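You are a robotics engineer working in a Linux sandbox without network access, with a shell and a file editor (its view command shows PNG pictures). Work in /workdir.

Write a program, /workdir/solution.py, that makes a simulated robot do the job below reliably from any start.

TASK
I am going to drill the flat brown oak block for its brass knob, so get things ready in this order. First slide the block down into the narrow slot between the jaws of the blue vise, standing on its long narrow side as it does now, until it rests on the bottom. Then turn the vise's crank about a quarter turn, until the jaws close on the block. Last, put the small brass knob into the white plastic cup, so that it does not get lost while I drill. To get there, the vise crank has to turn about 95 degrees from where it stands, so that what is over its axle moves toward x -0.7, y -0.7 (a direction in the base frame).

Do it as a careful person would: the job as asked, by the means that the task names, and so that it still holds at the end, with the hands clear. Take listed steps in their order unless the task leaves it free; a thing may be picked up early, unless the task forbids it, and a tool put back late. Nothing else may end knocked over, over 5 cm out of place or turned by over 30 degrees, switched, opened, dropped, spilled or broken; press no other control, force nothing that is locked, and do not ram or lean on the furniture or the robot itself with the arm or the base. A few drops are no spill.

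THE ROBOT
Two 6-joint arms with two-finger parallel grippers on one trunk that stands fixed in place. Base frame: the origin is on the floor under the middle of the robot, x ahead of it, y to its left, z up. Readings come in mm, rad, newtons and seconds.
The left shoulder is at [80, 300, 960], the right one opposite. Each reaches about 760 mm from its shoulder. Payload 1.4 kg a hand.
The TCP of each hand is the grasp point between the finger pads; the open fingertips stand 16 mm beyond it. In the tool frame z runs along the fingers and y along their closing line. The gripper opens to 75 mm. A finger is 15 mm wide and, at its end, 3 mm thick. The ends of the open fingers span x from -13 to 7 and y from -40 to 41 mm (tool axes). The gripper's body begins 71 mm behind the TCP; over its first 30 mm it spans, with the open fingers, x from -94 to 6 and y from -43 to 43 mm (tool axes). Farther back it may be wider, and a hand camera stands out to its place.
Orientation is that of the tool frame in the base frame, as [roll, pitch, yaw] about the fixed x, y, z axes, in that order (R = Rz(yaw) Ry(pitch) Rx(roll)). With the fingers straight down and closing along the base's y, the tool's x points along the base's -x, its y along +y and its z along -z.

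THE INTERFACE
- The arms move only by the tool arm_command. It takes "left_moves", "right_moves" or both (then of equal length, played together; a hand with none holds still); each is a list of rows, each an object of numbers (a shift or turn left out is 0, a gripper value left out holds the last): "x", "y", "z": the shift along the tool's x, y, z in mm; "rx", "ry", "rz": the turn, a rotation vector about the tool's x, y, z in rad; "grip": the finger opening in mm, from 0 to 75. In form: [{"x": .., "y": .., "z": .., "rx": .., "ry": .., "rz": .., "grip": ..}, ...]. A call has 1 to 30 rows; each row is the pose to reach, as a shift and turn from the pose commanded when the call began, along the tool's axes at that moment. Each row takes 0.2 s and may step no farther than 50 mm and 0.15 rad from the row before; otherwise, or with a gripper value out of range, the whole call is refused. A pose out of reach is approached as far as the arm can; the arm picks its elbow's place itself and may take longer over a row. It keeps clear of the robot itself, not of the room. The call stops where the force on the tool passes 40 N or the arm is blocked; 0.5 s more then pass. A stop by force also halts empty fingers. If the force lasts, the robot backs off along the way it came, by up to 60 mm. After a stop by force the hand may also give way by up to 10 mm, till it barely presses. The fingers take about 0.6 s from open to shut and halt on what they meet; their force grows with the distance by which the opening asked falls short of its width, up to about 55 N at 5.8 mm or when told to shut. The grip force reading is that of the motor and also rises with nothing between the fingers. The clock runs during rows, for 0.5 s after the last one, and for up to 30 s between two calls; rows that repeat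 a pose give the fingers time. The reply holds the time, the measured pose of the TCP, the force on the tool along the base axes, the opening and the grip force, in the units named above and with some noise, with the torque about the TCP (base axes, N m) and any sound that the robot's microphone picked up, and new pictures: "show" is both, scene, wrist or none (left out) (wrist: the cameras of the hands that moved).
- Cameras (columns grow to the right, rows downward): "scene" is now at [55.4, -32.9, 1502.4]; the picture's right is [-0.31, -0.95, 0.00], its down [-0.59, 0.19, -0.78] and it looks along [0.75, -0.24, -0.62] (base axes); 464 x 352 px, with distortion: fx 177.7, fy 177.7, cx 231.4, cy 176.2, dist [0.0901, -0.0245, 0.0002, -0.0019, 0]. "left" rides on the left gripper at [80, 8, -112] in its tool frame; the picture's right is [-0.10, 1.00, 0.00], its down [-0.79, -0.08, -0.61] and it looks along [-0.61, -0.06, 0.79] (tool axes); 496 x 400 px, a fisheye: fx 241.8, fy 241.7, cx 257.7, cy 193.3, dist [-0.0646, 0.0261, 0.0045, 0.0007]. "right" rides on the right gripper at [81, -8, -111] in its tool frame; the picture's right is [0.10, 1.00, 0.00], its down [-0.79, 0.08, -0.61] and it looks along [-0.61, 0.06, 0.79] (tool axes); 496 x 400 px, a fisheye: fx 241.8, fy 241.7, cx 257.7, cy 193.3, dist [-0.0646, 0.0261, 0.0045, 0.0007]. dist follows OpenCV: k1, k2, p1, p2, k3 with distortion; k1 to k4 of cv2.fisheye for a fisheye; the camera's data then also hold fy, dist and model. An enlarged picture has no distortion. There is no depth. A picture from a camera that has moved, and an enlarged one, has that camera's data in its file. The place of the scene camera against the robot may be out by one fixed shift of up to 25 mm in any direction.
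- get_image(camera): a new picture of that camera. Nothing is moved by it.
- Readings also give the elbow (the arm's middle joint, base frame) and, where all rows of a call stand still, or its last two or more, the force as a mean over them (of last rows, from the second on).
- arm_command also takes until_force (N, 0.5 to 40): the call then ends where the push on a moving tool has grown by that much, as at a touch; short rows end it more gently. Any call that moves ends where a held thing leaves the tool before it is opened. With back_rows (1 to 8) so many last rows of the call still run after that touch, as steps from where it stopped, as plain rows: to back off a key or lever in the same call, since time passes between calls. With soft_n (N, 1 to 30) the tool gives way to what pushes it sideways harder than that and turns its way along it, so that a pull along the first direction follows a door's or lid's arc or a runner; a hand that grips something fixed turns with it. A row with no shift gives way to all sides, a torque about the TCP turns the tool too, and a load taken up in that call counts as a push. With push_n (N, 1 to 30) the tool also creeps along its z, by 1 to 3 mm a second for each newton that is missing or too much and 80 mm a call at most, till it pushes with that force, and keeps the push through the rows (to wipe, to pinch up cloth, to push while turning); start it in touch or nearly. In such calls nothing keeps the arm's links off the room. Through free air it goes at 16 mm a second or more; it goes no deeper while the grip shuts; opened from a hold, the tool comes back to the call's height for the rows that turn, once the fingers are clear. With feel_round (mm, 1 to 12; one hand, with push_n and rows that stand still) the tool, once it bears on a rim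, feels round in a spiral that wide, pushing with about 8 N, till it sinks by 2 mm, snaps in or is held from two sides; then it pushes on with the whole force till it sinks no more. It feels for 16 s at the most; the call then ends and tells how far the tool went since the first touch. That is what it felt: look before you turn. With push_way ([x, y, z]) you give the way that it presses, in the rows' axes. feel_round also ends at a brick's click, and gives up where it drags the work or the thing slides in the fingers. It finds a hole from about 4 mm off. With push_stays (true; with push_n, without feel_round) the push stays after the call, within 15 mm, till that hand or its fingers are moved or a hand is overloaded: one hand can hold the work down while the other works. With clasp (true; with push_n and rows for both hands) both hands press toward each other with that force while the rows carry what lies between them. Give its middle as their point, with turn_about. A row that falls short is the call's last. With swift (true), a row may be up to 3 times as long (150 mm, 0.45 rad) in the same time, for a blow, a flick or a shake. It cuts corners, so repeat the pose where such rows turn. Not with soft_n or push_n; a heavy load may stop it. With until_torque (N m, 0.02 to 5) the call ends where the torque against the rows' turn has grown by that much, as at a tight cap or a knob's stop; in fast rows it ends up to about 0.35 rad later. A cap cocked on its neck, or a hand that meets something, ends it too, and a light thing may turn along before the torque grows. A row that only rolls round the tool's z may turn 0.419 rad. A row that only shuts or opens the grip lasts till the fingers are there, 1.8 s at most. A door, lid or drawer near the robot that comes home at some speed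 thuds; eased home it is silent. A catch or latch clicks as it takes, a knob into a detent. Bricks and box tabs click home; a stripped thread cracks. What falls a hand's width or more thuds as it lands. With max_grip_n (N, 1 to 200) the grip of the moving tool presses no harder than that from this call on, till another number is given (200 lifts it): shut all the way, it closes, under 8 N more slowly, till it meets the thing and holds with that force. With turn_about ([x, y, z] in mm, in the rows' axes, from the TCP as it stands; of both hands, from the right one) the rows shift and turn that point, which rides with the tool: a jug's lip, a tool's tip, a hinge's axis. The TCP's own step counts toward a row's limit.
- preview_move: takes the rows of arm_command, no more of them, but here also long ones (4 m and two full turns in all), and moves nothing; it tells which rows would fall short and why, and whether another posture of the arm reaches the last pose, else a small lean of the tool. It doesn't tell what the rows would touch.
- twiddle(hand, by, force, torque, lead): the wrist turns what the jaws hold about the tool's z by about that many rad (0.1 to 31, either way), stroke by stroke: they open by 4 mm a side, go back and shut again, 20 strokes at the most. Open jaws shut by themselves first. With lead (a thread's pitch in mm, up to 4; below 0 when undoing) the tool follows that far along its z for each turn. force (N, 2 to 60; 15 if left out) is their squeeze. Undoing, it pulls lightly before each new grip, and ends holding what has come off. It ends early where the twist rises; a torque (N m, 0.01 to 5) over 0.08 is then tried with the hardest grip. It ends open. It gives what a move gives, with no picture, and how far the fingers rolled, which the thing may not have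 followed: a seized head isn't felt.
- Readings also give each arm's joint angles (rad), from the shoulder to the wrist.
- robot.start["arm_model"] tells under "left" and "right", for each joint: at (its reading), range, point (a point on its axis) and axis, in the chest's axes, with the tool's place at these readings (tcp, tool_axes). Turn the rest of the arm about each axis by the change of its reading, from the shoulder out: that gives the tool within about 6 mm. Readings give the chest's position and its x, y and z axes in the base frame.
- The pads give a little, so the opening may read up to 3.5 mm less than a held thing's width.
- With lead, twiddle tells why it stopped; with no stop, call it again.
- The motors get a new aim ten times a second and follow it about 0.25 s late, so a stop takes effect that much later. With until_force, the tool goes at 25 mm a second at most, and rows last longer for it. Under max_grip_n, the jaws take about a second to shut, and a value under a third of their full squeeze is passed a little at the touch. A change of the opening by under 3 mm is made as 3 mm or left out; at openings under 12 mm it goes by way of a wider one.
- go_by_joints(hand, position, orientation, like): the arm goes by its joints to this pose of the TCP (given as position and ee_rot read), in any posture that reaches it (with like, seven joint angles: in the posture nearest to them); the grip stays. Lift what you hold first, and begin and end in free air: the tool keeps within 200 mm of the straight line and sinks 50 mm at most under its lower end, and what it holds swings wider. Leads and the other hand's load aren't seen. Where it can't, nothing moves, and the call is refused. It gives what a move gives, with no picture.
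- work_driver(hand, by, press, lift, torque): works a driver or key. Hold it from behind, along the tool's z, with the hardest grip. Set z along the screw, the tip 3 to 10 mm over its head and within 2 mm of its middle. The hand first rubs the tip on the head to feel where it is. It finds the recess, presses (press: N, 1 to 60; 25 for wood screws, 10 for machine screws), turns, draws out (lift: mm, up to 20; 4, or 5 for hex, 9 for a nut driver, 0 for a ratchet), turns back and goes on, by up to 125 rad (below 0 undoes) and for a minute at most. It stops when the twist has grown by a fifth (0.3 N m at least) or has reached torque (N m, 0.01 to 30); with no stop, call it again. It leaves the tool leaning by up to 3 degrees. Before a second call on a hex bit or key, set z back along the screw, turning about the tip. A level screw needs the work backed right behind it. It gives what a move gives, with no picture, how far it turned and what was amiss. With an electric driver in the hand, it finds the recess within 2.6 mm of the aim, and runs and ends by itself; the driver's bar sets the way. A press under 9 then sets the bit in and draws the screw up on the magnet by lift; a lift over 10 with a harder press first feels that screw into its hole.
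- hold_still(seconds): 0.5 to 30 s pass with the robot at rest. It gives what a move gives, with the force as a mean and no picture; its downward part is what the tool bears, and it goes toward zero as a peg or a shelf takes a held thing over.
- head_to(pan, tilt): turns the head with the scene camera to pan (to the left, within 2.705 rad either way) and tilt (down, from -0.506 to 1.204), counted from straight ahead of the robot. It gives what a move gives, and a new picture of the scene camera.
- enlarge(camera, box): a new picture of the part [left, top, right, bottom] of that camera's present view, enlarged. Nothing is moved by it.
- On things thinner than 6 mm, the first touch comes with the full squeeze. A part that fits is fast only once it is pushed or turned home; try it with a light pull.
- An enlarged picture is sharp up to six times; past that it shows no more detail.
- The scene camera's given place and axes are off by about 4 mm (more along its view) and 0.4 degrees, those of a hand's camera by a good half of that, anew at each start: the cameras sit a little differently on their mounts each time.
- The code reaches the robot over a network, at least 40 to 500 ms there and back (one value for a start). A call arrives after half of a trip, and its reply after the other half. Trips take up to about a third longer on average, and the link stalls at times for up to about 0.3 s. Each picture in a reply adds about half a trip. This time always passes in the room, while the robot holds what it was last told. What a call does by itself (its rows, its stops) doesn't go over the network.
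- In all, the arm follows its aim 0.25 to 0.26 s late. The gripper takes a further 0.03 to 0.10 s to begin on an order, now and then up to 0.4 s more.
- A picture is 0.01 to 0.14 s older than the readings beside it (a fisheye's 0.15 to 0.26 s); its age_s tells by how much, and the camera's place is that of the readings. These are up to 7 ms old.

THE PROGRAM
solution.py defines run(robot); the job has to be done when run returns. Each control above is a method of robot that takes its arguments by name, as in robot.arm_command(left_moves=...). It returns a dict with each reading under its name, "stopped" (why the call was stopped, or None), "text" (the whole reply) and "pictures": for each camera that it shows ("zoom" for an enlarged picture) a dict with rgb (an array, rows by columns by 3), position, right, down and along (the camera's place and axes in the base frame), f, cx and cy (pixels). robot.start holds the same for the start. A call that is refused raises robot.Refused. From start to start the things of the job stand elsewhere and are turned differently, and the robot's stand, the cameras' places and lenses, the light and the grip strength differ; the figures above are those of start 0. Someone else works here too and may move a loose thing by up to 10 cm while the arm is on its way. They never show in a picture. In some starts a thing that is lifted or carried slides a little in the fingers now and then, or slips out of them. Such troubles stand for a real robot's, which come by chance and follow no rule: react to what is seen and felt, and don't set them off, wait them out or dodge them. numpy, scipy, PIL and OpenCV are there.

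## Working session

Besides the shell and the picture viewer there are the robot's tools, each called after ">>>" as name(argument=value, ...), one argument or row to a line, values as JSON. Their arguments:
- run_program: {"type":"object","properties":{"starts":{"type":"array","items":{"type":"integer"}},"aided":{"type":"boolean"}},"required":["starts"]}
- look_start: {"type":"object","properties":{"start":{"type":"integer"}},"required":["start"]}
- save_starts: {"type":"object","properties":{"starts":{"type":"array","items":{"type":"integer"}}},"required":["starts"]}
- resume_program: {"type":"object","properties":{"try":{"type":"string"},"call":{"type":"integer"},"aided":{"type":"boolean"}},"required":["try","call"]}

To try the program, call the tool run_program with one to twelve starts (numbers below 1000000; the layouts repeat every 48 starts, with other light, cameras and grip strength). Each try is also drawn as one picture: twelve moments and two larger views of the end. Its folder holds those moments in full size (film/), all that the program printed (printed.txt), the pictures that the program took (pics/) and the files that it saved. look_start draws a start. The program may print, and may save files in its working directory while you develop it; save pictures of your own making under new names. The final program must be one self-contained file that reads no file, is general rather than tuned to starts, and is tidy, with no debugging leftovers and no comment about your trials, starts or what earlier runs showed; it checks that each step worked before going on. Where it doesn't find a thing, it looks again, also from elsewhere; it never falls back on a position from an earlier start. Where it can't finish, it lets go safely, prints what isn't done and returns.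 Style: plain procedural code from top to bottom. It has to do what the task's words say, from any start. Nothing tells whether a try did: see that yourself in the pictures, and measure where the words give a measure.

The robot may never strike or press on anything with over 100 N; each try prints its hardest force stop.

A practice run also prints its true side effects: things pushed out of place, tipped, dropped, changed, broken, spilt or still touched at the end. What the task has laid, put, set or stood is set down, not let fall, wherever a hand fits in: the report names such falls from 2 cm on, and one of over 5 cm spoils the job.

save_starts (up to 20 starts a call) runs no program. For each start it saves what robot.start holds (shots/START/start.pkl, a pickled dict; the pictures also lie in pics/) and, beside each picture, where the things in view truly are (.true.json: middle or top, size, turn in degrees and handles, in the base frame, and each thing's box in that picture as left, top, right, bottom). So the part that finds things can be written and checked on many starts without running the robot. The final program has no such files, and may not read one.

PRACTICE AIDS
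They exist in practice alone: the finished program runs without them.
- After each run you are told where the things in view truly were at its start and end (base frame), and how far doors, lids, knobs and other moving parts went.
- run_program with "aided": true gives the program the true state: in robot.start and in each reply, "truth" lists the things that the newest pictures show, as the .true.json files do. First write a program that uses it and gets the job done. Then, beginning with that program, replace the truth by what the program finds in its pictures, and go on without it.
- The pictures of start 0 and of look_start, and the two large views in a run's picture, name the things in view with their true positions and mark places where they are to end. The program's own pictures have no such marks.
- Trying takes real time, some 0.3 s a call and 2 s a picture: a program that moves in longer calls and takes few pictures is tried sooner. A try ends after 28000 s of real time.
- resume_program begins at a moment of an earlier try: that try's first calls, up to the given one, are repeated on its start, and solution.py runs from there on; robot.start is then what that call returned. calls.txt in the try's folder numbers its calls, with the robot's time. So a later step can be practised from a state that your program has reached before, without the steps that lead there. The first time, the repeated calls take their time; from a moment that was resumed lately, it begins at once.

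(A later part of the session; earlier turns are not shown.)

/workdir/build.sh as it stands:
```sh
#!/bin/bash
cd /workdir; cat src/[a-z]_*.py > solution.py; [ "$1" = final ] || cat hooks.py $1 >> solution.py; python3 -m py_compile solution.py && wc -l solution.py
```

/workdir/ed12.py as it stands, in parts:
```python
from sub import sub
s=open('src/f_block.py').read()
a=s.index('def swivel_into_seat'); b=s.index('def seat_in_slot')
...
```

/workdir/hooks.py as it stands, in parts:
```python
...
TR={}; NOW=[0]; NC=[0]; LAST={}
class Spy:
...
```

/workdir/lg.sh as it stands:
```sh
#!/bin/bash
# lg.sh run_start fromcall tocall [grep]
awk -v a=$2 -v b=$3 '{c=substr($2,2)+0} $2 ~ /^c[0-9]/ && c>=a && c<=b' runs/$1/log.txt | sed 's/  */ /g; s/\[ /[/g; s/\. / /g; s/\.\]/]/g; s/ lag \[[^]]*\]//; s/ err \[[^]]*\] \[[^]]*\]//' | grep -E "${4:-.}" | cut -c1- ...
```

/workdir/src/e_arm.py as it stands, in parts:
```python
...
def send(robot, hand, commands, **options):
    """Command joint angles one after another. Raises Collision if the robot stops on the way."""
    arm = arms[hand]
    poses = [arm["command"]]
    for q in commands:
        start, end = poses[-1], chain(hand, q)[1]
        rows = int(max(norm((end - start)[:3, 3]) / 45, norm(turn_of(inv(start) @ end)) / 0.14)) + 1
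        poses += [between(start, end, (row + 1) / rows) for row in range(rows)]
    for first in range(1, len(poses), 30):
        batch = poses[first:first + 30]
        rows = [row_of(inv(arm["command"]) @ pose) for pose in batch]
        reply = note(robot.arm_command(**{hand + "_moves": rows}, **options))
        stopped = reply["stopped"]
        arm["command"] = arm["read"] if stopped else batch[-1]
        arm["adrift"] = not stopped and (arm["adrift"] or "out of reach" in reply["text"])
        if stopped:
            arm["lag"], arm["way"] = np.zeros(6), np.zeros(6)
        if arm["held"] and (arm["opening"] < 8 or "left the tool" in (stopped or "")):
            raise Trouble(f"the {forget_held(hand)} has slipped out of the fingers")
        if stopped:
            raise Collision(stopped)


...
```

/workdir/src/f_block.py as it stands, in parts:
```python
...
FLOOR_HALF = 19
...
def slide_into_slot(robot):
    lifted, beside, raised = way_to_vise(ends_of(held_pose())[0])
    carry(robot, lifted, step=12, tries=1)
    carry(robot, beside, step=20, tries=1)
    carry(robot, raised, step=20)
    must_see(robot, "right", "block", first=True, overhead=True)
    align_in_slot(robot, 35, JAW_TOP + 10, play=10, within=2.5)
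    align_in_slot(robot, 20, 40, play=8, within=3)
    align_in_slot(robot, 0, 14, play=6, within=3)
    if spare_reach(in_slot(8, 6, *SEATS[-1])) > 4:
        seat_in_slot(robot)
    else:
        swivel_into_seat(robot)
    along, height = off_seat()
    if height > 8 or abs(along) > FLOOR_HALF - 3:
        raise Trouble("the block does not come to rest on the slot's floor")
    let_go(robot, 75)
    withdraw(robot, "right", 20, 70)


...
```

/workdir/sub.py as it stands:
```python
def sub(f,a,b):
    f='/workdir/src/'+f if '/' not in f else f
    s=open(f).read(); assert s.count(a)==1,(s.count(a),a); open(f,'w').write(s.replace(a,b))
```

```bash
cd /workdir; ./lg.sh 079_start1060 20 60 | grep -v CUPCHECK | cut -c1-165
```

```text
 27.6 c21 move [-60 -151 -8] miss [-0.2 -1.4 -3 ] 0.5 F [-1 -2 -2]
 27.6 c22 sight block sup 0.87 0.87 d [-2 -0.2 -4.1] S3 [26.6 -171 -41.4] yaw 77.6 tilt 0.0 | true [26 -171 -41] yaw 77 tilt 0 op 58.1
 31.2 c24 move [-16 -162 -10] miss [1.1 0.7 -0.3] 0.2 F [-1 -0 1]
 31.2 c25 sight block sup 0.71 0.95 d [-0.6 0.4 -0.8] S2 [27.3 -170.8 -41.2] yaw 77.4 tilt 0.0 | true [26 -171 -41] yaw 77 tilt 0 op 58.1
 33.5 c26 grip 0 -> 29.7
 33.5 c26 WAY [27.2 -170.9 -41.2] -> [45 -125 29.5]
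 35.7 c27 move [-16 -161 56] miss [2.7 2.2 -10.7] 1.3 F [5 8 -4]
 40.7 c28 move [37 -169 57] miss [-3.6 -1.2 10.2] 1.2 F [-12 -5 -0]
 43.2 c30 move [37 -169 141] miss [-0.5 -0.7 -0 ] 0.4 F [8 3 -2]
 43.2 c32 sight block sup 0.94 0.77 0.99 0.83 d [-1.6 0.7 -4.2] S1 [38.3 -125.3 110.2] yaw -9.8 tilt 3.1 | true [38 -126 111] yaw -11 tilt 4 op 29.7
 47.9 c34 move [-2 -85 136] miss [0.1 2.1 -2.1] 0.4 F [-11 -7 -3]
 47.9 c36 sight block sup 0.76 0.70 0.97 0.82 d [-0.2 -2.1 0.8] S1 [-0.4 -41.4 107.4] yaw -2.0 tilt 0.8 | true [0 -41 108] yaw -2 tilt 1 op 29.7
 51.6 c38 move [-3 -68 104] miss [0.6 -0 3.4] 1.2 F [6 3 -1]
 51.6 c40 sight block sup 0.71 0.78 0.97 0.84 d [0.7 0.7 -0 ] S1 [0.8 -23.2 79.9] yaw -2.4 tilt 1.2 | true [1 -23 80] yaw -3 tilt 1 op 29.7
 54.2 c41 move [-3 -51 79] miss [0.9 -0.1 -0.1] 0.5 F [-13 -9 -3]
 54.2 c43 sight block sup 0.68 0.75 0.93 0.87 d [0.7 -0 -0.2] S1 [0.9 -8.4 52 ] yaw -3.7 tilt 0.4 | true [1 -8 53] yaw -5 tilt 1 op 29.7
 56.6 c44 move [-4 -44 70] miss [0 -0.3 0.1] 0.2 F [3 3 1]
 56.6 c46 sight block sup 0.83 0.79 0.94 0.87 d [0.9 -0.4 0.6] S1 [-0.7 -1.9 43.3] yaw -3.9 tilt 0.2 | true [0 -2 44] yaw -5 tilt 0 op 29.7
 59.2 c47 move [-4 -43 62] miss [0.2 -0.8 8 ] 0.7 F [2 0 2]
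 59.2 c49 sight block sup 0.80 0.79 0.95 0.88 d [-0.1 -0.4 1.1] S0 [-0.4 -1.4 44.2] yaw -3.6 tilt 0.9 | true [0 -1 44] yaw -5 tilt 1 op 29.7
 62.3 c50 move [-4 -43 59] miss [0.7 -2.3 13.1] 1.7 F [-0 -3 3]
 62.3 c52 sight block sup 0.81 0.80 0.95 0.89 d [-0 0.5 -0.2] S0 [-0 -1.2 44.9] yaw -3.8 tilt 1.6 | true [0 -1 45] yaw -5 tilt 1 op 29.7
 65.3 c53 move [-4 -43 56] miss [0.7 -2.3 16.5] 2.6 F [-2 -2 3]
 65.3 c55 sight block sup 0.83 0.79 0.95 0.88 d [0.1 0.7 -0.4] S0 [0.4 -1.1 45.8] yaw -4.0 tilt 2.6 | true [1 -1 46] yaw -5 tilt 2 op 29.7
 65.3 c55 TROUBLE in slide_into_slot the block does not come to rest on the slot's floor
 67.3 c56 grip 0 -> 29.7
 69.0 c57 move [-3 -59 139] miss [1.5 -0.1 -17.5] 2.5 F [-7 -4 -2]
 72.6 c58 STOP stopped in row 12 (right hand): the held thing left the tool; the commanded pose is now the measured one
 72.6 c58 SLIP block 39.1 s after grip [28 -66.4 120.3] yaw -43.8 tilt 1.9 | true [50 -217 -39] yaw 15 tilt 174
 72.6 c58 TROUBLE in move the block has slipped out of the fingers
 73.9 c59 grip 50 -> 50.4
```

```bash
cd /workdir && python3 - <<'E'
from sub import sub
sub('f_block.py','if height > 8 or abs(along) > FLOOR_HALF - 3:','if height > 14 or abs(along) > FLOOR_HALF - 3:')
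E
./build.sh final; awk 'length>120{print FILENAME": "FNR}' solution.py; python3 - <<'E'
import ast,re,collections
s=open('/workdir/solution.py').read(); t=ast.parse(s)
defs=[n.name for n in t.body if isinstance(n,(ast.FunctionDef,ast.ClassDef))]
for n in t.body:
    if isinstance(n,ast.Assign):
        defs+=[x.id for tg in n.targets for x in ast.walk(tg) if isinstance(x,ast.Name)]
use=collections.Counter(x.id for x in ast.walk(t) if isinstance(x,ast.Name) and isinstance(x.ctx,ast.Load))
print('unused',[d for d in defs if not use[d]])
print(re.findall(r'open\(|truth|print\(.*',s))
print([l.strip() for l in s.split('\n') if '#' in l and '-----' not in l])
E
python3 -m pyflakes solution.py 2>&1 | head; cp solution.py final_080.py; ls runs | sed 's/.*start//' | sort -n | uniq | tr '\n' ' '; ls shots | sort -n | tr '\n' ' '
```

```text
1633 solution.py
unused ['run']
['print("While clearing the hands:", trouble)', 'print("Trouble:", trouble)', 'print("Not done: " + ", ".join(undone) + "." if undone else "Done.")']
["# The vise's frame: origin in the middle of the slot's floor, x along the spindle away from the crank, z up.", '# Where red and green are burnt out, wood is truly redder and warmer than it shows.', '# The ways a thing can rest: its turn, the height of its middle, and how many headings 30 degrees apart differ.', '# For each arm: error is how far the hand truly lies from its reading (a shift, and a turn about the wrist);', '# lag is how far each joint rests from its command apart from friction; way is the side friction holds it on.', '# command is the pose last commanded; adrift is set where the robot has cut a command short.', '# Places across the slot and slants in it, from flush with the fixed jaw to the one that takes the least reach.']
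python3.13: No module named pyflakes
0 1 2 3 4 5 6 7 8 9 10 11 12 13 15 18 19 21 22 23 24 26 30 34 36 37 38 39 40 41 42 43 44 45 46 47 48 49 50 51 52 53 54 55 56 57 58 59 60 61 62 63 64 65 66 67 68 69 70 71 72 73 74 75 76 77 78 79 80 81 82 83 95 96 97 98 99 100 101 102 103 104 105 106 107 108 109 110 111 112 113 114 115 116 117 118 119 120 121 122 123 124 125 126 127 128 129 130 131 143 155 186 191 239 287 1023 1027 1030 1041 1056 1060 0 1 2 3 4 5 6 7 8 9 10 11 12 13 14 15 16 17 18 19 20 21 22 23 24 25 26 27 28 29 30 31 32 33 34 35 90 138 186 234 282 330 1000 1001 1002 1003 1004 1005 1006 1007 1008 1009 1010 1011 1012 1013 1014 1015 1016 1017 1018 1019 1020 1021 1022 1023 1024 1025 1026 1027 1028 1029 1030 1031 1032 1033 1034 1035 1036 1037 1038 1039 1040 1041 1042 1043 1044 1045 1046 1047 1048 1049 1050 1051 1052 1053 1054 1055 1056 1057 1058 1059 1060 1061 1062 1063 1064 1065 1066 1067 1068 1069 1070 1071 1072 1073 1074 1075 1076 1077 1078 1079 1080 1081 1082 1083 1084 1085 1086 1087 1088 1089 1090 1091 1092 1093 1094 1095 1096 1097 1098 1099 
```

>>> run_program(
  starts=[400,401,402,403,404,405,406,407,408,409,410,411],
)

```text
start 400: the program ran to its end; ended at 177 s after 149 calls; force stops 0; side effects: none; picture: runs/080_start400/film.png
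truly, at the start (base frame, mm): oak block middle [528.0, -229.0, 917.0], turned 174.0 degrees; vise jaws top [731.0, 4.0, 958.0], turned -135.0 degrees; vise crank middle [625.0, 111.0, 960.0], turned to 0.0 degrees (shut 0.0, open 360.0); cabinet knob middle [472.0, -281.0, 893.0], turned -125.0 degrees; oil measuring cup middle [513.0, -402.0, 930.0], turned 18.0 degrees; drive sprocket middle [388.0, -503.0, 886.0], turned 45.0 degrees; drive sprocket middle [289.0, -602.0, 886.0], turned 45.0 degrees; rag cabinet top drawer middle [631.0, -349.0, 713.0], slid to -0.0 (shut 0.0, open 392.0); vise jaw middle [700.0, 36.0, 968.0], slid to 0.0 (shut 0.0, open 42.0); valve cover middle [438.0, -694.0, 902.0], turned 45.0 degrees
truly, at the end (base frame, mm): oak block middle [734.0, 2.0, 995.0], turned -134.0 degrees; vise crank middle [605.0, 89.0, 926.0], turned to 97.4 degrees (shut 0.0, open 360.0); cabinet knob middle [505.0, -400.0, 897.0], turned -146.0 degrees; oil measuring cup middle [513.0, -402.0, 930.0], turned 18.0 degrees; drive sprocket middle [289.0, -602.0, 886.0], turned 45.0 degrees; drive sprocket middle [388.0, -503.0, 886.0], turned 45.0 degrees; valve cover middle [438.0, -694.0, 902.0], turned 45.0 degrees; washer heat dial middle [-1.0, -748.0, 800.0], turned to -0.0 degrees (shut 0.0, open 80.0)
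truly, parts that move: vise crank turns from 0 (shut) to 360 (open) degrees: 0 at the start, 0 to 97.4 on the way, 97.4 at the end; rag cabinet top drawer slides from 0 (shut) to 392 (open) mm: -0 at the start, -0 to -0 on the way, -0 at the end; vise jaw slides from 0 (shut) to 42 (open) mm: 0 at the start, 0 to 1.2 on the way, 1.2 at the end; washer heat dial turns from 0 (shut) to 80 (open) degrees: -0 at the start, -0 to -0 on the way, -0 at the end; rag cabinet second drawer slides from 0 (shut) to 392 (open) mm: 0 at the start, 0 to 0 on the way, 0 at the end; spray bottle trigger turns from 0 (shut) to 20 (open) degrees: -0 at the start, -0 to -0 on the way, -0 at the end
Trouble: the knob is not where it was
Done.

start 401: the program ran to its end; ended at 245 s after 185 calls; force stops 0; side effects: none; picture: runs/080_start401/film.png
truly, at the start (base frame, mm): oak block middle [593.0, -226.0, 917.0], turned 75.0 degrees; vise jaws top [731.0, -66.0, 958.0], turned -135.0 degrees; vise crank middle [625.0, 40.0, 960.0], turned to 0.0 degrees (shut 0.0, open 360.0); cabinet knob middle [458.0, -414.0, 893.0], turned -20.0 degrees; oil measuring cup middle [709.0, -390.0, 930.0], turned -39.0 degrees; drive sprocket middle [400.0, -562.0, 886.0], turned 45.0 degrees; rag cabinet top drawer middle [631.0, -419.0, 713.0], slid to -0.0 (shut 0.0, open 392.0); drive sprocket middle [301.0, -661.0, 886.0], turned 45.0 degrees; vise jaw middle [700.0, -35.0, 968.0], slid to 0.0 (shut 0.0, open 42.0)
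truly, at the end (base frame, mm): oak block middle [735.0, -66.0, 995.0], turned 46.0 degrees; vise crank middle [605.0, 18.0, 927.0], turned to 96.0 degrees (shut 0.0, open 360.0); cabinet knob middle [707.0, -386.0, 897.0], turned -23.0 degrees; oil measuring cup middle [709.0, -390.0, 930.0], turned -39.0 degrees; drive sprocket middle [301.0, -661.0, 886.0], turned 45.0 degrees; drive sprocket middle [400.0, -562.0, 886.0], turned 45.0 degrees; valve cover middle [449.0, -753.0, 902.0], turned 45.0 degrees
truly, parts that move: vise crank turns from 0 (shut) to 360 (open) degrees: 0 at the start, 0 to 96 on the way, 96 at the end; rag cabinet top drawer slides from 0 (shut) to 392 (open) mm: -0 at the start, -0 to -0 on the way, -0 at the end; vise jaw slides from 0 (shut) to 42 (open) mm: 0 at the start, 0 to 1.2 on the way, 1.2 at the end; spray bottle trigger turns from 0 (shut) to 20 (open) degrees: -0 at the start, -0 to -0 on the way, -0 at the end; rag cabinet second drawer slides from 0 (shut) to 392 (open) mm: 0 at the start, 0 to 0 on the way, 0 at the end; hand cleaner pump slides from 0 (shut) to 15 (open) mm: -0 at the start, -0 to -0 on the way, -0 at the end
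Trouble: the block has slipped out of the fingers
Done.

start 402: the program ran to its end; ended at 200 s after 171 calls; force stops 0; side effects: none; picture: runs/080_start402/film.png
truly, at the start (base frame, mm): oak block middle [624.0, -127.0, 917.0], turned -146.0 degrees; vise jaws top [731.0, 4.0, 958.0], turned -135.0 degrees; vise crank middle [625.0, 111.0, 960.0], turned to 0.0 degrees (shut 0.0, open 360.0); cabinet knob middle [530.0, -226.0, 893.0], turned 59.0 degrees; oil measuring cup middle [779.0, -204.0, 930.0], turned -158.0 degrees; drive sprocket middle [403.0, -488.0, 886.0], turned 45.0 degrees; drive sprocket middle [502.0, -389.0, 886.0], turned 45.0 degrees; rag cabinet top drawer middle [631.0, -349.0, 713.0], slid to -0.0 (shut 0.0, open 392.0); valve cover middle [552.0, -580.0, 902.0], turned 45.0 degrees; vise jaw middle [700.0, 36.0, 968.0], slid to 0.0 (shut 0.0, open 42.0)
truly, at the end (base frame, mm): oak block middle [736.0, 12.0, 995.0], turned -132.0 degrees; vise crank middle [605.0, 89.0, 925.0], turned to 99.0 degrees (shut 0.0, open 360.0); cabinet knob middle [790.0, -200.0, 897.0], turned 90.0 degrees; oil measuring cup middle [785.0, -202.0, 930.0], turned -160.0 degrees; drive sprocket middle [403.0, -488.0, 886.0], turned 45.0 degrees; drive sprocket middle [502.0, -389.0, 886.0], turned 45.0 degrees; valve cover middle [552.0, -580.0, 902.0], turned 45.0 degrees; washer heat dial middle [-1.0, -748.0, 800.0], turned to -0.0 degrees (shut 0.0, open 80.0)
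truly, parts that move: vise crank turns from 0 (shut) to 360 (open) degrees: 0 at the start, -0.2 to 99.1 on the way, 99 at the end; rag cabinet top drawer slides from 0 (shut) to 392 (open) mm: -0 at the start, -0 to -0 on the way, -0 at the end; vise jaw slides from 0 (shut) to 42 (open) mm: 0 at the start, 0 to 1.5 on the way, 1.5 at the end; washer heat dial turns from 0 (shut) to 80 (open) degrees: -0 at the start, -0 to -0 on the way, -0 at the end; spray bottle trigger turns from 0 (shut) to 20 (open) degrees: -0 at the start, -0 to -0 on the way, -0 at the end; rag cabinet second drawer slides from 0 (shut) to 392 (open) mm: 0 at the start, 0 to 0 on the way, 0 at the end; hand cleaner pump slides from 0 (shut) to 15 (open) mm: -0 at the start, -0 to -0 on the way, -0 at the end
Trouble: the knob is not where it was
Done.

start 403: the program ran to its end; ended at 188 s after 169 calls; force stops 0; side effects: none; picture: runs/080_start403/film.png
truly, at the start (base frame, mm): oak block middle [561.0, -175.0, 917.0], turned 45.0 degrees; vise jaws top [767.0, 40.0, 958.0], turned -135.0 degrees; vise crank middle [660.0, 146.0, 960.0], turned to 0.0 degrees (shut 0.0, open 360.0); cabinet knob middle [488.0, -281.0, 893.0], turned -131.0 degrees; oil measuring cup middle [658.0, -365.0, 930.0], turned 59.0 degrees; drive sprocket middle [426.0, -465.0, 886.0], turned 45.0 degrees; drive sprocket middle [327.0, -564.0, 886.0], turned 45.0 degrees; valve cover middle [476.0, -655.0, 902.0], turned 45.0 degrees; rag cabinet top drawer middle [667.0, -313.0, 713.0], slid to -0.0 (shut 0.0, open 392.0); vise jaw middle [735.0, 71.0, 968.0], slid to 0.0 (shut 0.0, open 42.0)
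truly, at the end (base frame, mm): oak block middle [770.0, 39.0, 995.0], turned 45.0 degrees; vise crank middle [640.0, 124.0, 927.0], turned to 95.9 degrees (shut 0.0, open 360.0); cabinet knob middle [682.0, -369.0, 898.0], turned -82.0 degrees; oil measuring cup middle [665.0, -365.0, 930.0], turned 58.0 degrees; drive sprocket middle [327.0, -564.0, 886.0], turned 45.0 degrees; drive sprocket middle [426.0, -465.0, 886.0], turned 45.0 degrees; valve cover middle [476.0, -655.0, 902.0], turned 45.0 degrees; washer heat dial middle [34.0, -713.0, 800.0], turned to -0.0 degrees (shut 0.0, open 80.0)
truly, parts that move: vise crank turns from 0 (shut) to 360 (open) degrees: 0 at the start, -0.4 to 95.9 on the way, 95.9 at the end; rag cabinet top drawer slides from 0 (shut) to 392 (open) mm: -0 at the start, -0 to -0 on the way, -0 at the end; vise jaw slides from 0 (shut) to 42 (open) mm: 0 at the start, 0 to 1.2 on the way, 1.2 at the end; rag cabinet second drawer slides from 0 (shut) to 392 (open) mm: 0 at the start, 0 to 0 on the way, 0 at the end; washer heat dial turns from 0 (shut) to 80 (open) degrees: -0 at the start, -0 to -0 on the way, -0 at the end; spray bottle trigger turns from 0 (shut) to 20 (open) degrees: -0 at the start, -0 to -0 on the way, -0 at the end
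Done.

start 404: the program ran to its end; ended at 162 s after 144 calls; force stops 0; side effects: none; picture: runs/080_start404/film.png
truly, at the start (base frame, mm): oak block middle [479.0, -273.0, 917.0], turned 10.0 degrees; vise jaws top [696.0, -31.0, 958.0], turned -135.0 degrees; vise crank middle [589.0, 75.0, 960.0], turned to 0.0 degrees (shut 0.0, open 360.0); cabinet knob middle [544.0, -349.0, 893.0], turned 62.0 degrees; oil measuring cup middle [500.0, -482.0, 930.0], turned 56.0 degrees; drive sprocket middle [363.0, -528.0, 886.0], turned 45.0 degrees; rag cabinet top drawer middle [596.0, -384.0, 713.0], slid to -0.0 (shut 0.0, open 392.0); vise jaw middle [664.0, 0.0, 968.0], slid to 0.0 (shut 0.0, open 42.0); valve cover middle [413.0, -718.0, 902.0], turned 45.0 degrees
truly, at the end (base frame, mm): oak block middle [700.0, -30.0, 995.0], turned 44.0 degrees; vise crank middle [569.0, 54.0, 926.0], turned to 97.6 degrees (shut 0.0, open 360.0); cabinet knob middle [494.0, -485.0, 897.0], turned 47.0 degrees; oil measuring cup middle [500.0, -482.0, 930.0], turned 56.0 degrees; drive sprocket middle [264.0, -626.0, 886.0], turned 45.0 degrees; drive sprocket middle [363.0, -528.0, 886.0], turned 45.0 degrees; valve cover middle [413.0, -718.0, 902.0], turned 45.0 degrees
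truly, parts that move: vise crank turns from 0 (shut) to 360 (open) degrees: 0 at the start, 0 to 97.6 on the way, 97.6 at the end; rag cabinet top drawer slides from 0 (shut) to 392 (open) mm: -0 at the start, -0 to -0 on the way, -0 at the end; vise jaw slides from 0 (shut) to 42 (open) mm: 0 at the start, 0 to 1.2 on the way, 1.2 at the end; spray bottle trigger turns from 0 (shut) to 20 (open) degrees: -0 at the start, -0 to -0 on the way, -0 at the end; rag cabinet second drawer slides from 0 (shut) to 392 (open) mm: 0 at the start, 0 to 0 on the way, 0 at the end
Done.

start 405: the program ran to its end; ended at 177 s after 156 calls; force stops 0; side effects: none; picture: runs/080_start405/film.png
truly, at the start (base frame, mm): oak block middle [627.0, -134.0, 917.0], turned -132.0 degrees; vise jaws top [767.0, 40.0, 958.0], turned -135.0 degrees; vise crank middle [660.0, 146.0, 960.0], turned to 0.0 degrees (shut 0.0, open 360.0); cabinet knob middle [485.0, -262.0, 893.0], turned -172.0 degrees; oil measuring cup middle [711.0, -221.0, 930.0], turned 76.0 degrees; drive sprocket middle [497.0, -394.0, 886.0], turned 45.0 degrees; drive sprocket middle [398.0, -493.0, 886.0], turned 45.0 degrees; valve cover middle [547.0, -585.0, 902.0], turned 45.0 degrees; rag cabinet top drawer middle [667.0, -313.0, 713.0], slid to -0.0 (shut 0.0, open 392.0); vise jaw middle [735.0, 71.0, 968.0], slid to 0.0 (shut 0.0, open 42.0)
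truly, at the end (base frame, mm): oak block middle [770.0, 40.0, 995.0], turned -134.0 degrees; vise crank middle [640.0, 124.0, 927.0], turned to 96.3 degrees (shut 0.0, open 360.0); cabinet knob middle [726.0, -222.0, 897.0], turned -171.0 degrees; oil measuring cup middle [712.0, -221.0, 930.0], turned 76.0 degrees; drive sprocket middle [398.0, -493.0, 886.0], turned 45.0 degrees; drive sprocket middle [497.0, -394.0, 886.0], turned 45.0 degrees; valve cover middle [547.0, -585.0, 902.0], turned 45.0 degrees; washer heat dial middle [34.0, -713.0, 800.0], turned to 0.0 degrees (shut 0.0, open 80.0)
truly, parts that move: vise crank turns from 0 (shut) to 360 (open) degrees: 0 at the start, 0 to 96.3 on the way, 96.3 at the end; rag cabinet top drawer slides from 0 (shut) to 392 (open) mm: -0 at the start, -0 to -0 on the way, -0 at the end; vise jaw slides from 0 (shut) to 42 (open) mm: 0 at the start, 0 to 1.2 on the way, 1.2 at the end; washer heat dial turns from 0 (shut) to 80 (open) degrees: 0 at the start, 0 to 0 on the way, 0 at the end; rag cabinet second drawer slides from 0 (shut) to 392 (open) mm: 0 at the start, 0 to 0 on the way, 0 at the end; spray bottle trigger turns from 0 (shut) to 20 (open) degrees: -0 at the start, -0 to -0 on the way, -0 at the end
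Done.

start 406: the program ran to its end; ended at 296 s after 211 calls; force stops 0; side effects: none; picture: runs/080_start406/film.png
truly, at the start (base frame, mm): oak block middle [596.0, -139.0, 917.0], turned 45.0 degrees; vise jaws top [696.0, -31.0, 958.0], turned -135.0 degrees; vise crank middle [589.0, 75.0, 960.0], turned to 0.0 degrees (shut 0.0, open 360.0); cabinet knob middle [521.0, -316.0, 893.0], turned -102.0 degrees; oil measuring cup middle [616.0, -244.0, 930.0], turned 95.0 degrees; drive sprocket middle [462.0, -429.0, 886.0], turned 45.0 degrees; drive sprocket middle [363.0, -528.0, 886.0], turned 45.0 degrees; rag cabinet top drawer middle [596.0, -384.0, 713.0], slid to -0.0 (shut 0.0, open 392.0); valve cover middle [511.0, -620.0, 902.0], turned 45.0 degrees; vise jaw middle [664.0, 0.0, 968.0], slid to 0.0 (shut 0.0, open 42.0)
truly, at the end (base frame, mm): oak block middle [700.0, -34.0, 995.0], turned 45.0 degrees; vise crank middle [569.0, 54.0, 926.0], turned to 97.0 degrees (shut 0.0, open 360.0); cabinet knob middle [630.0, -250.0, 898.0], turned -79.0 degrees; oil measuring cup middle [621.0, -243.0, 930.0], turned 95.0 degrees; drive sprocket middle [363.0, -528.0, 886.0], turned 45.0 degrees; drive sprocket middle [462.0, -429.0, 886.0], turned 45.0 degrees; valve cover middle [511.0, -620.0, 902.0], turned 45.0 degrees; washer heat dial middle [-37.0, -784.0, 800.0], turned to -0.0 degrees (shut 0.0, open 80.0)
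truly, parts that move: vise crank turns from 0 (shut) to 360 (open) degrees: 0 at the start, 0 to 97 on the way, 97 at the end; rag cabinet top drawer slides from 0 (shut) to 392 (open) mm: -0 at the start, -0 to -0 on the way, -0 at the end; vise jaw slides from 0 (shut) to 42 (open) mm: 0 at the start, 0 to 1.2 on the way, 1.2 at the end; spray bottle trigger turns from 0 (shut) to 20 (open) degrees: -0 at the start, -0 to -0 on the way, -0 at the end; rag cabinet second drawer slides from 0 (shut) to 392 (open) mm: 0 at the start, 0 to 0 on the way, 0 at the end; washer heat dial turns from 0 (shut) to 80 (open) degrees: -0 at the start, -0 to -0 on the way, -0 at the end
Trouble: the block has slipped out of the fingers
Trouble: the block has slipped out of the fingers
Done.

start 407: the program ran to its end; ended at 198 s after 172 calls; force stops 0; side effects: none; picture: runs/080_start407/film.png
truly, at the start (base frame, mm): oak block middle [592.0, -144.0, 917.0], turned 45.0 degrees; vise jaws top [731.0, 4.0, 958.0], turned -135.0 degrees; vise crank middle [625.0, 111.0, 960.0], turned to 0.0 degrees (shut 0.0, open 360.0); cabinet knob middle [549.0, -215.0, 893.0], turned 37.0 degrees; oil measuring cup middle [650.0, -241.0, 930.0], turned -68.0 degrees; drive sprocket middle [457.0, -433.0, 886.0], turned 45.0 degrees; drive sprocket middle [359.0, -532.0, 886.0], turned 45.0 degrees; rag cabinet top drawer middle [631.0, -349.0, 713.0], slid to -0.0 (shut 0.0, open 392.0); valve cover middle [507.0, -624.0, 902.0], turned 45.0 degrees; vise jaw middle [700.0, 36.0, 968.0], slid to 0.0 (shut 0.0, open 42.0)
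truly, at the end (base frame, mm): oak block middle [738.0, 3.0, 995.0], turned 45.0 degrees; vise crank middle [605.0, 89.0, 926.0], turned to 97.1 degrees (shut 0.0, open 360.0); cabinet knob middle [593.0, -295.0, 897.0], turned 58.0 degrees; oil measuring cup middle [605.0, -286.0, 930.0], turned -68.0 degrees; drive sprocket middle [359.0, -532.0, 886.0], turned 45.0 degrees; drive sprocket middle [457.0, -433.0, 886.0], turned 45.0 degrees; valve cover middle [507.0, -624.0, 902.0], turned 45.0 degrees; washer heat dial middle [-1.0, -748.0, 800.0], turned to -0.0 degrees (shut 0.0, open 80.0)
truly, parts that move: vise crank turns from 0 (shut) to 360 (open) degrees: 0 at the start, 0 to 97.1 on the way, 97.1 at the end; rag cabinet top drawer slides from 0 (shut) to 392 (open) mm: -0 at the start, -0 to -0 on the way, -0 at the end; vise jaw slides from 0 (shut) to 42 (open) mm: 0 at the start, 0 to 1.3 on the way, 1.3 at the end; washer heat dial turns from 0 (shut) to 80 (open) degrees: -0 at the start, -0 to -0 on the way, -0 at the end; rag cabinet second drawer slides from 0 (shut) to 392 (open) mm: 0 at the start, 0 to 0 on the way, 0 at the end; spray bottle trigger turns from 0 (shut) to 20 (open) degrees: -0 at the start, -0 to -0 on the way, -0 at the end
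Done.

start 408: the program ran to its end; ended at 218 s after 191 calls; force stops 0; side effects: none; picture: runs/080_start408/film.png
truly, at the start (base frame, mm): oak block middle [570.0, -21.0, 917.0], turned 90.0 degrees; vise jaws top [564.0, 270.0, 958.0], turned -90.0 degrees; vise crank middle [413.0, 270.0, 960.0], turned to 0.0 degrees (shut 0.0, open 360.0); cabinet knob middle [583.0, -131.0, 893.0], turned -176.0 degrees; oil measuring cup middle [751.0, -198.0, 930.0], turned -95.0 degrees; vise jaw middle [519.0, 270.0, 968.0], slid to 0.0 (shut 0.0, open 42.0); drive sprocket middle [680.0, -321.0, 886.0], turned 90.0 degrees; drive sprocket middle [680.0, -461.0, 886.0], turned 90.0 degrees; sponge middle [734.0, 321.0, 896.0]
truly, at the end (base frame, mm): oak block middle [565.0, 271.0, 995.0], turned 84.0 degrees; vise crank middle [415.0, 240.0, 925.0], turned to 98.7 degrees (shut 0.0, open 360.0); cabinet knob middle [754.0, -199.0, 897.0], turned 173.0 degrees; oil measuring cup middle [751.0, -198.0, 930.0], turned -95.0 degrees; vise jaw middle [521.0, 270.0, 968.0], slid to 1.5 (shut 0.0, open 42.0)
truly, parts that move: vise crank turns from 0 (shut) to 360 (open) degrees: 0 at the start, -0.2 to 98.7 on the way, 98.7 at the end; vise jaw slides from 0 (shut) to 42 (open) mm: 0 at the start, 0 to 1.5 on the way, 1.5 at the end; rag cabinet top drawer slides from 0 (shut) to 392 (open) mm: -0 at the start, -0 to -0 on the way, -0 at the end; rag cabinet second drawer slides from 0 (shut) to 392 (open) mm: 0 at the start, 0 to 0 on the way, 0 at the end; spray bottle trigger turns from 0 (shut) to 20 (open) degrees: -0 at the start, -0 to -0 on the way, -0 at the end
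Done.

start 409: the program ran to its end; ended at 177 s after 126 calls; force stops 0; side effects: oak block on the floor; picture: runs/080_start409/film.png
truly, at the start (base frame, mm): oak block middle [596.0, -224.0, 917.0], turned -173.0 degrees; vise jaws top [731.0, -66.0, 958.0], turned -135.0 degrees; vise crank middle [625.0, 40.0, 960.0], turned to 0.0 degrees (shut 0.0, open 360.0); cabinet knob middle [441.0, -375.0, 893.0], turned 119.0 degrees; oil measuring cup middle [648.0, -393.0, 930.0], turned -20.0 degrees; drive sprocket middle [489.0, -472.0, 886.0], turned 45.0 degrees; drive sprocket middle [390.0, -571.0, 886.0], turned 45.0 degrees; rag cabinet top drawer middle [631.0, -419.0, 713.0], slid to -0.0 (shut 0.0, open 392.0); valve cover middle [539.0, -663.0, 902.0], turned 45.0 degrees; vise jaw middle [700.0, -35.0, 968.0], slid to 0.0 (shut 0.0, open 42.0)
truly, at the end (base frame, mm): oak block middle [686.0, -27.0, 15.0], turned -150.0 degrees; vise crank middle [605.0, 18.0, 926.0], turned to 97.9 degrees (shut 0.0, open 360.0); cabinet knob middle [661.0, -391.0, 897.0], turned 126.0 degrees; oil measuring cup middle [649.0, -391.0, 930.0], turned -19.0 degrees; drive sprocket middle [390.0, -571.0, 886.0], turned 45.0 degrees; drive sprocket middle [489.0, -472.0, 886.0], turned 45.0 degrees; valve cover middle [539.0, -663.0, 902.0], turned 45.0 degrees
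truly, parts that move: vise crank turns from 0 (shut) to 360 (open) degrees: 0 at the start, 0 to 97.9 on the way, 97.9 at the end; rag cabinet top drawer slides from 0 (shut) to 392 (open) mm: -0 at the start, -0 to -0 on the way, -0 at the end; vise jaw slides from 0 (shut) to 42 (open) mm: 0 at the start, 0 to 7.2 on the way, 6.5 at the end; rag cabinet second drawer slides from 0 (shut) to 392 (open) mm: 0 at the start, 0 to 0 on the way, 0 at the end; spray bottle trigger turns from 0 (shut) to 20 (open) degrees: -0 at the start, -0 to -0 on the way, -0 at the end
Not done: the block is no longer in the vise.

start 410: the program ran to its end; ended at 307 s after 192 calls; force stops 0; side effects: none; picture: runs/080_start410/film.png
truly, at the start (base frame, mm): oak block middle [574.0, -56.0, 917.0], turned -81.0 degrees; vise jaws top [564.0, 270.0, 958.0], turned -90.0 degrees; vise crank middle [413.0, 270.0, 960.0], turned to 0.0 degrees (shut 0.0, open 360.0); cabinet knob middle [571.0, -201.0, 893.0], turned -32.0 degrees; oil measuring cup middle [726.0, -144.0, 930.0], turned -142.0 degrees; vise jaw middle [519.0, 270.0, 968.0], slid to 0.0 (shut 0.0, open 42.0); drive sprocket middle [680.0, -314.0, 886.0], turned 90.0 degrees; drive sprocket middle [680.0, -454.0, 886.0], turned 90.0 degrees; sponge middle [734.0, 321.0, 896.0]
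truly, at the end (base frame, mm): oak block middle [564.0, 266.0, 995.0], turned -95.0 degrees; vise crank middle [415.0, 240.0, 926.0], turned to 97.1 degrees (shut 0.0, open 360.0); cabinet knob middle [740.0, -140.0, 897.0], turned -32.0 degrees; oil measuring cup middle [729.0, -143.0, 930.0], turned -142.0 degrees; vise jaw middle [521.0, 270.0, 968.0], slid to 1.4 (shut 0.0, open 42.0)
truly, parts that move: vise crank turns from 0 (shut) to 360 (open) degrees: 0 at the start, -0.3 to 97.8 on the way, 97.1 at the end; vise jaw slides from 0 (shut) to 42 (open) mm: 0 at the start, 0 to 1.4 on the way, 1.4 at the end; rag cabinet top drawer slides from 0 (shut) to 392 (open) mm: -0 at the start, -0 to -0 on the way, -0 at the end; rag cabinet second drawer slides from 0 (shut) to 392 (open) mm: 0 at the start, 0 to 0 on the way, 0 at the end; spray bottle trigger turns from 0 (shut) to 20 (open) degrees: -0 at the start, -0 to -0 on the way, -0 at the end
Trouble: the block has slipped out of the fingers
Done.

start 411: the program ran to its end; ended at 178 s after 159 calls; force stops 0; side effects: none; picture: runs/080_start411/film.png
truly, at the start (base frame, mm): oak block middle [554.0, -206.0, 917.0], turned 73.0 degrees; vise jaws top [696.0, -31.0, 958.0], turned -135.0 degrees; vise crank middle [589.0, 75.0, 960.0], turned to 0.0 degrees (shut 0.0, open 360.0); cabinet knob middle [463.0, -332.0, 893.0], turned -109.0 degrees; oil measuring cup middle [571.0, -363.0, 930.0], turned -4.0 degrees; drive sprocket middle [363.0, -528.0, 886.0], turned 45.0 degrees; drive sprocket middle [264.0, -626.0, 886.0], turned 45.0 degrees; rag cabinet top drawer middle [596.0, -384.0, 713.0], slid to -0.0 (shut 0.0, open 392.0); vise jaw middle [664.0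, 0.0, 968.0], slid to 0.0 (shut 0.0, open 42.0); valve cover middle [413.0, -718.0, 902.0], turned 45.0 degrees
truly, at the end (base frame, mm): oak block middle [699.0, -30.0, 995.0], turned 46.0 degrees; vise crank middle [569.0, 54.0, 926.0], turned to 97.0 degrees (shut 0.0, open 360.0); cabinet knob middle [569.0, -363.0, 897.0], turned -111.0 degrees; oil measuring cup middle [571.0, -363.0, 930.0], turned -4.0 degrees; drive sprocket middle [264.0, -626.0, 886.0], turned 45.0 degrees; drive sprocket middle [363.0, -528.0, 886.0], turned 45.0 degrees; valve cover middle [413.0, -718.0, 902.0], turned 45.0 degrees; washer heat dial middle [-37.0, -784.0, 800.0], turned to -0.0 degrees (shut 0.0, open 80.0)
truly, parts that move: vise crank turns from 0 (shut) to 360 (open) degrees: 0 at the start, 0 to 97 on the way, 97 at the end; rag cabinet top drawer slides from 0 (shut) to 392 (open) mm: -0 at the start, -0 to -0 on the way, -0 at the end; vise jaw slides from 0 (shut) to 42 (open) mm: 0 at the start, 0 to 1.2 on the way, 1.2 at the end; rag cabinet second drawer slides from 0 (shut) to 392 (open) mm: 0 at the start, 0 to 0 on the way, 0 at the end; spray bottle trigger turns from 0 (shut) to 20 (open) degrees: -0 at the start, -0 to -0 on the way, -0 at the end; washer heat dial turns from 0 (shut) to 80 (open) degrees: -0 at the start, -0 to -0 on the way, -0 at the end
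Done.
```

View /workdir/runs/080_start409/film.png

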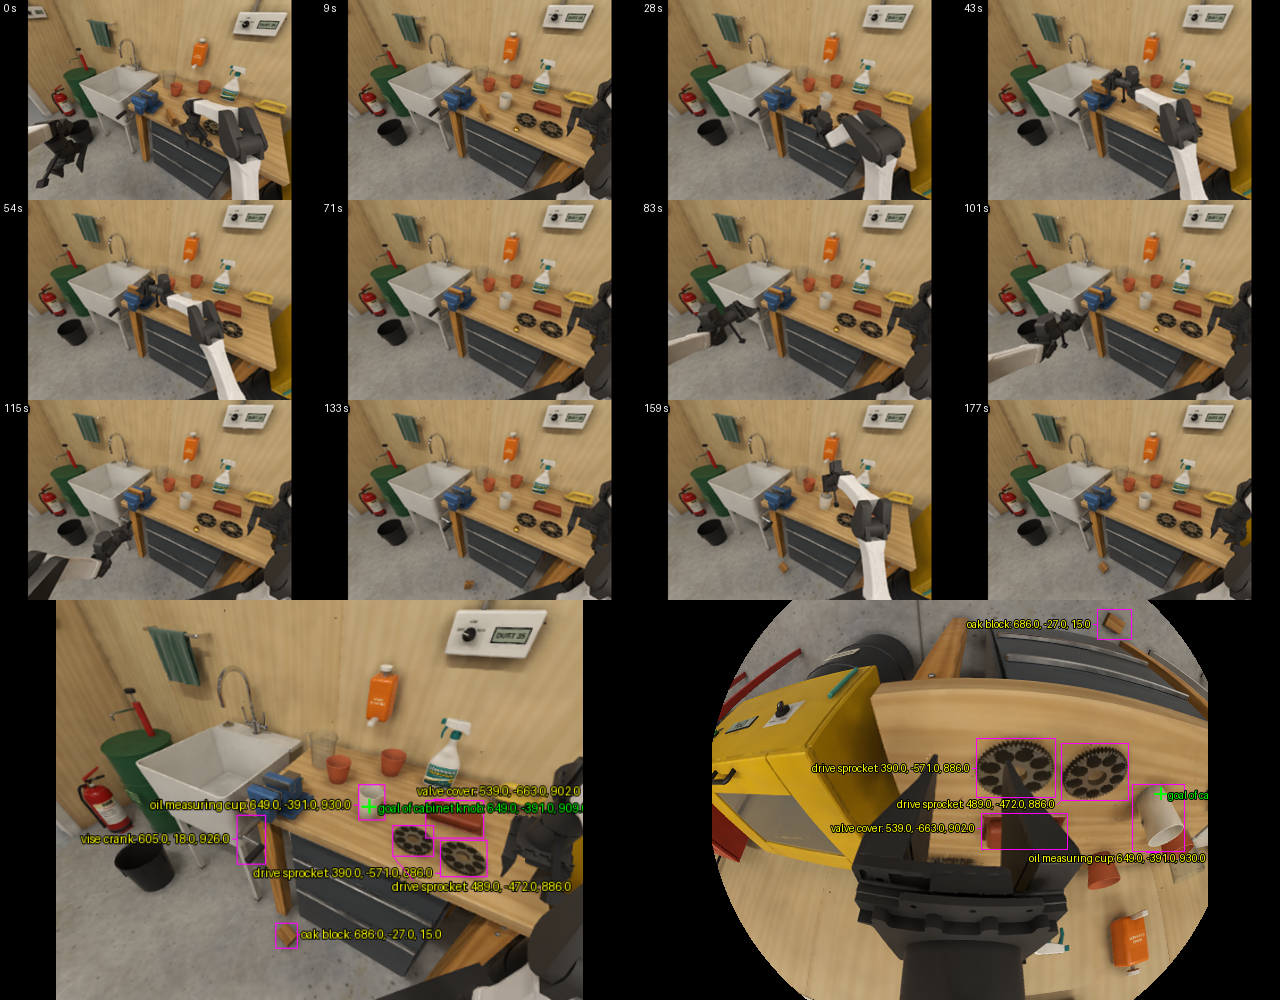

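```bash
cd /workdir; sed -n 45,105p runs/080_start409/calls.txt | tr '\n' ';' | sed 's/arm_command/ac/g'; echo; ls runs/080_start409/pics | grep png | tr '\n' ' '; ls *.md notes* 2>/dev/null
```

```text
45 53.7 s ac;46 54.7 s ac;47 55.0 s get_image;48 55.5 s enlarge;49 57.4 s ac;50 57.7 s get_image;51 58.2 s enlarge;52 60.0 s ac;53 60.4 s get_image;54 60.9 s enlarge;55 62.6 s ac;56 65.1 s ac;57 70.8 s ac;58 71.1 s enlarge;59 71.7 s enlarge;60 73.2 s ac;61 78.0 s ac;62 78.3 s get_image;63 80.0 s ac;64 80.3 s get_image;65 82.4 s ac;66 83.4 s ac;67 84.5 s ac;68 84.8 s get_image;69 86.4 s ac;70 89.7 s ac;71 91.3 s ac;72 93.0 s ac;73 94.6 s ac;74 96.2 s ac;75 97.9 s ac;76 99.6 s ac;77 101.3 s ac;78 102.9 s ac;79 104.6 s ac;80 106.3 s ac;81 108.0 s ac;82 109.7 s ac;83 111.3 s ac;84 113.0 s ac;85 113.3 s get_image;86 115.2 s ac;87 116.9 s ac;88 118.5 s ac;89 122.3 s ac;90 123.6 s ac;91 126.2 s ac;92 133.3 s ac;93 133.6 s enlarge;94 134.3 s enlarge;95 134.9 s enlarge;96 135.4 s enlarge;97 135.9 s enlarge;98 137.7 s ac;99 141.6 s ac;100 141.9 s get_image;101 143.8 s ac;102 145.1 s ac;103 145.4 s get_image;104 147.1 s ac;105 147.4 s get_image;
000_left.png 000_right.png 000_scene.png 004_scene.png 005_zoom.png 006_scene.png 007_zoom.png 008_zoom.png 009_zoom.png 010_zoom.png 011_zoom.png 012_zoom.png 013_zoom.png 014_zoom.png 015_zoom.png 017_zoom.png 021_right.png 023_right.png 028_right.png 035_right.png 036_zoom.png 040_right.png 041_zoom.png 044_right.png 045_zoom.png 049_right.png 050_zoom.png 054_right.png 055_zoom.png 057_right.png 058_zoom.png 061_right.png 062_zoom.png 068_zoom.png 069_zoom.png 073_left.png 075_left.png 080_left.png 101_left.png 112_zoom.png 113_zoom.png 114_zoom.png 115_zoom.png 116_zoom.png 120_right.png 123_right.png 125_right.png 128_right.png 132_right.png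 136_right.png 145_zoom.png 146_zoom.png 147_zoom.png 148_zoom.png 149_zoom.png 
```

```bash
cd /workdir && cat > e37.py <<'E'

def run(robot):
    robot=Spy(robot); s=robot.start
    r=robot.get_image(camera='scene')
    print(s['t'],s['left_position'],s['left_contact_force'],s['left_torque'],s['left_gripper_width'],[(n,TR[n].get('centre'),TR[n].get('now')) for n in ('oak block','vise crank','vise jaw') if n in TR], [l for l in s['text'].split('\n') if 'sound' in l or 'heard' in l])
E
./build.sh e37.py
```

```text
1738 solution.py
```

>>> resume_program(
  try="080_start409",
  call=88,
  aided=true,
)

```text
start 409: the program ran to its end; ended at 119 s after 1 calls; force stops 0; side effects: vise screw is still touched; picture: runs/081_start409/film.png
truly, at the start (base frame, mm): oak block middle [596.0, -224.0, 917.0], turned -173.0 degrees; vise jaws top [731.0, -66.0, 958.0], turned -135.0 degrees; vise crank middle [625.0, 40.0, 960.0], turned to 0.0 degrees (shut 0.0, open 360.0); cabinet knob middle [441.0, -375.0, 893.0], turned 119.0 degrees; oil measuring cup middle [648.0, -393.0, 930.0], turned -20.0 degrees; drive sprocket middle [489.0, -472.0, 886.0], turned 45.0 degrees; drive sprocket middle [390.0, -571.0, 886.0], turned 45.0 degrees; rag cabinet top drawer middle [631.0, -419.0, 713.0], slid to -0.0 (shut 0.0, open 392.0); valve cover middle [539.0, -663.0, 902.0], turned 45.0 degrees; vise jaw middle [700.0, -35.0, 968.0], slid to 0.0 (shut 0.0, open 42.0)
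truly, at the end (base frame, mm): oak block middle [732.0, -66.0, 995.0], turned -134.0 degrees; vise crank middle [604.0, 18.0, 926.0], turned to 97.3 degrees (shut 0.0, open 360.0); cabinet knob middle [441.0, -375.0, 893.0], turned 119.0 degrees; oil measuring cup middle [648.0, -393.0, 930.0], turned -20.0 degrees; vise jaw middle [700.0, -36.0, 968.0], slid to 1.0 (shut 0.0, open 42.0); drive sprocket middle [390.0, -571.0, 886.0], turned 45.0 degrees; drive sprocket middle [489.0, -472.0, 886.0], turned 45.0 degrees; valve cover middle [539.0, -663.0, 902.0], turned 45.0 degrees; sponge middle [887.0, -151.0, 896.0]
truly, parts that move: vise crank turns from 0 (shut) to 360 (open) degrees: 0 at the start, 0 to 97.3 on the way, 97.3 at the end; rag cabinet top drawer slides from 0 (shut) to 392 (open) mm: -0 at the start, -0 to -0 on the way, -0 at the end; vise jaw slides from 0 (shut) to 42 (open) mm: 0 at the start, 0 to 1 on the way, 1 at the end
118.5 [530.7, 24.3, 927.9] [18.3, -18.2, 4.9] [-0.09, -0.22, -0.03] 20.1 [('oak block', [732.0, -66.0, 995.0], None), ('vise crank', [604.0, 18.0, 926.0], 97.3), ('vise jaw', [700.0, -36.0, 968.0], 1.0)] []
```

>>> resume_program(
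  try="080_start409",
  call=89,
  aided=true,
)

```text
start 409: the program ran to its end; ended at 123 s after 1 calls; force stops 0; side effects: vise screw is still touched; picture: runs/082_start409/film.png
truly, at the start (base frame, mm): oak block middle [596.0, -224.0, 917.0], turned -173.0 degrees; vise jaws top [731.0, -66.0, 958.0], turned -135.0 degrees; vise crank middle [625.0, 40.0, 960.0], turned to 0.0 degrees (shut 0.0, open 360.0); cabinet knob middle [441.0, -375.0, 893.0], turned 119.0 degrees; oil measuring cup middle [648.0, -393.0, 930.0], turned -20.0 degrees; drive sprocket middle [489.0, -472.0, 886.0], turned 45.0 degrees; drive sprocket middle [390.0, -571.0, 886.0], turned 45.0 degrees; rag cabinet top drawer middle [631.0, -419.0, 713.0], slid to -0.0 (shut 0.0, open 392.0); valve cover middle [539.0, -663.0, 902.0], turned 45.0 degrees; vise jaw middle [700.0, -35.0, 968.0], slid to 0.0 (shut 0.0, open 42.0)
truly, at the end (base frame, mm): oak block middle [732.0, -66.0, 995.0], turned -134.0 degrees; vise crank middle [605.0, 18.0, 926.0], turned to 97.3 degrees (shut 0.0, open 360.0); cabinet knob middle [441.0, -375.0, 893.0], turned 119.0 degrees; oil measuring cup middle [648.0, -393.0, 930.0], turned -20.0 degrees; vise jaw middle [701.0, -36.0, 968.0], slid to 1.2 (shut 0.0, open 42.0); drive sprocket middle [390.0, -571.0, 886.0], turned 45.0 degrees; drive sprocket middle [489.0, -472.0, 886.0], turned 45.0 degrees; valve cover middle [539.0, -663.0, 902.0], turned 45.0 degrees; sponge middle [887.0, -151.0, 896.0]
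truly, parts that move: vise crank turns from 0 (shut) to 360 (open) degrees: 0 at the start, 0 to 97.3 on the way, 97.3 at the end; rag cabinet top drawer slides from 0 (shut) to 392 (open) mm: -0 at the start, -0 to -0 on the way, -0 at the end; vise jaw slides from 0 (shut) to 42 (open) mm: 0 at the start, 0 to 1.2 on the way, 1.2 at the end
122.3 [532.3, 20.3, 935.2] [4.7, -2.9, 0.4] [0.04, -0.08, 0.02] 20.1 [('oak block', [732.0, -66.0, 995.0], None), ('vise crank', [605.0, 18.0, 926.0], 97.3), ('vise jaw', [700.0, -36.0, 968.0], 1.2)] []
```

>>> resume_program(
  try="080_start409",
  call=90,
  aided=true,
)

```text
start 409: the program ran to its end; ended at 124 s after 1 calls; force stops 0; side effects: none; picture: runs/083_start409/film.png
truly, at the start (base frame, mm): oak block middle [596.0, -224.0, 917.0], turned -173.0 degrees; vise jaws top [731.0, -66.0, 958.0], turned -135.0 degrees; vise crank middle [625.0, 40.0, 960.0], turned to 0.0 degrees (shut 0.0, open 360.0); cabinet knob middle [441.0, -375.0, 893.0], turned 119.0 degrees; oil measuring cup middle [648.0, -393.0, 930.0], turned -20.0 degrees; drive sprocket middle [489.0, -472.0, 886.0], turned 45.0 degrees; drive sprocket middle [390.0, -571.0, 886.0], turned 45.0 degrees; rag cabinet top drawer middle [631.0, -419.0, 713.0], slid to -0.0 (shut 0.0, open 392.0); valve cover middle [539.0, -663.0, 902.0], turned 45.0 degrees; vise jaw middle [700.0, -35.0, 968.0], slid to 0.0 (shut 0.0, open 42.0)
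truly, at the end (base frame, mm): oak block middle [734.0, -70.0, 1005.0], turned -134.0 degrees; vise crank middle [608.0, 15.0, 926.0], turned to 97.4 degrees (shut 0.0, open 360.0); cabinet knob middle [441.0, -375.0, 893.0], turned 119.0 degrees; oil measuring cup middle [648.0, -393.0, 930.0], turned -20.0 degrees; vise jaw middle [704.0, -39.0, 968.0], slid to 6.2 (shut 0.0, open 42.0); drive sprocket middle [390.0, -571.0, 886.0], turned 45.0 degrees; drive sprocket middle [489.0, -472.0, 886.0], turned 45.0 degrees; valve cover middle [539.0, -663.0, 902.0], turned 45.0 degrees; sponge middle [887.0, -151.0, 896.0]
truly, parts that move: vise crank turns from 0 (shut) to 360 (open) degrees: 0 at the start, 0 to 97.4 on the way, 97.4 at the end; rag cabinet top drawer slides from 0 (shut) to 392 (open) mm: -0 at the start, -0 to -0 on the way, -0 at the end; vise jaw slides from 0 (shut) to 42 (open) mm: 0 at the start, 0 to 6.2 on the way, 6.2 at the end
123.6 [530.1, 21.8, 931.0] [1.4, -0.8, 0.3] [0.06, -0.09, -0.03] 55.2 [('oak block', [730.0, -74.0, 1000.0], None), ('vise crank', [608.0, 15.0, 926.0], 97.3), ('vise jaw', [704.0, -39.0, 968.0], 6.1)] []
```

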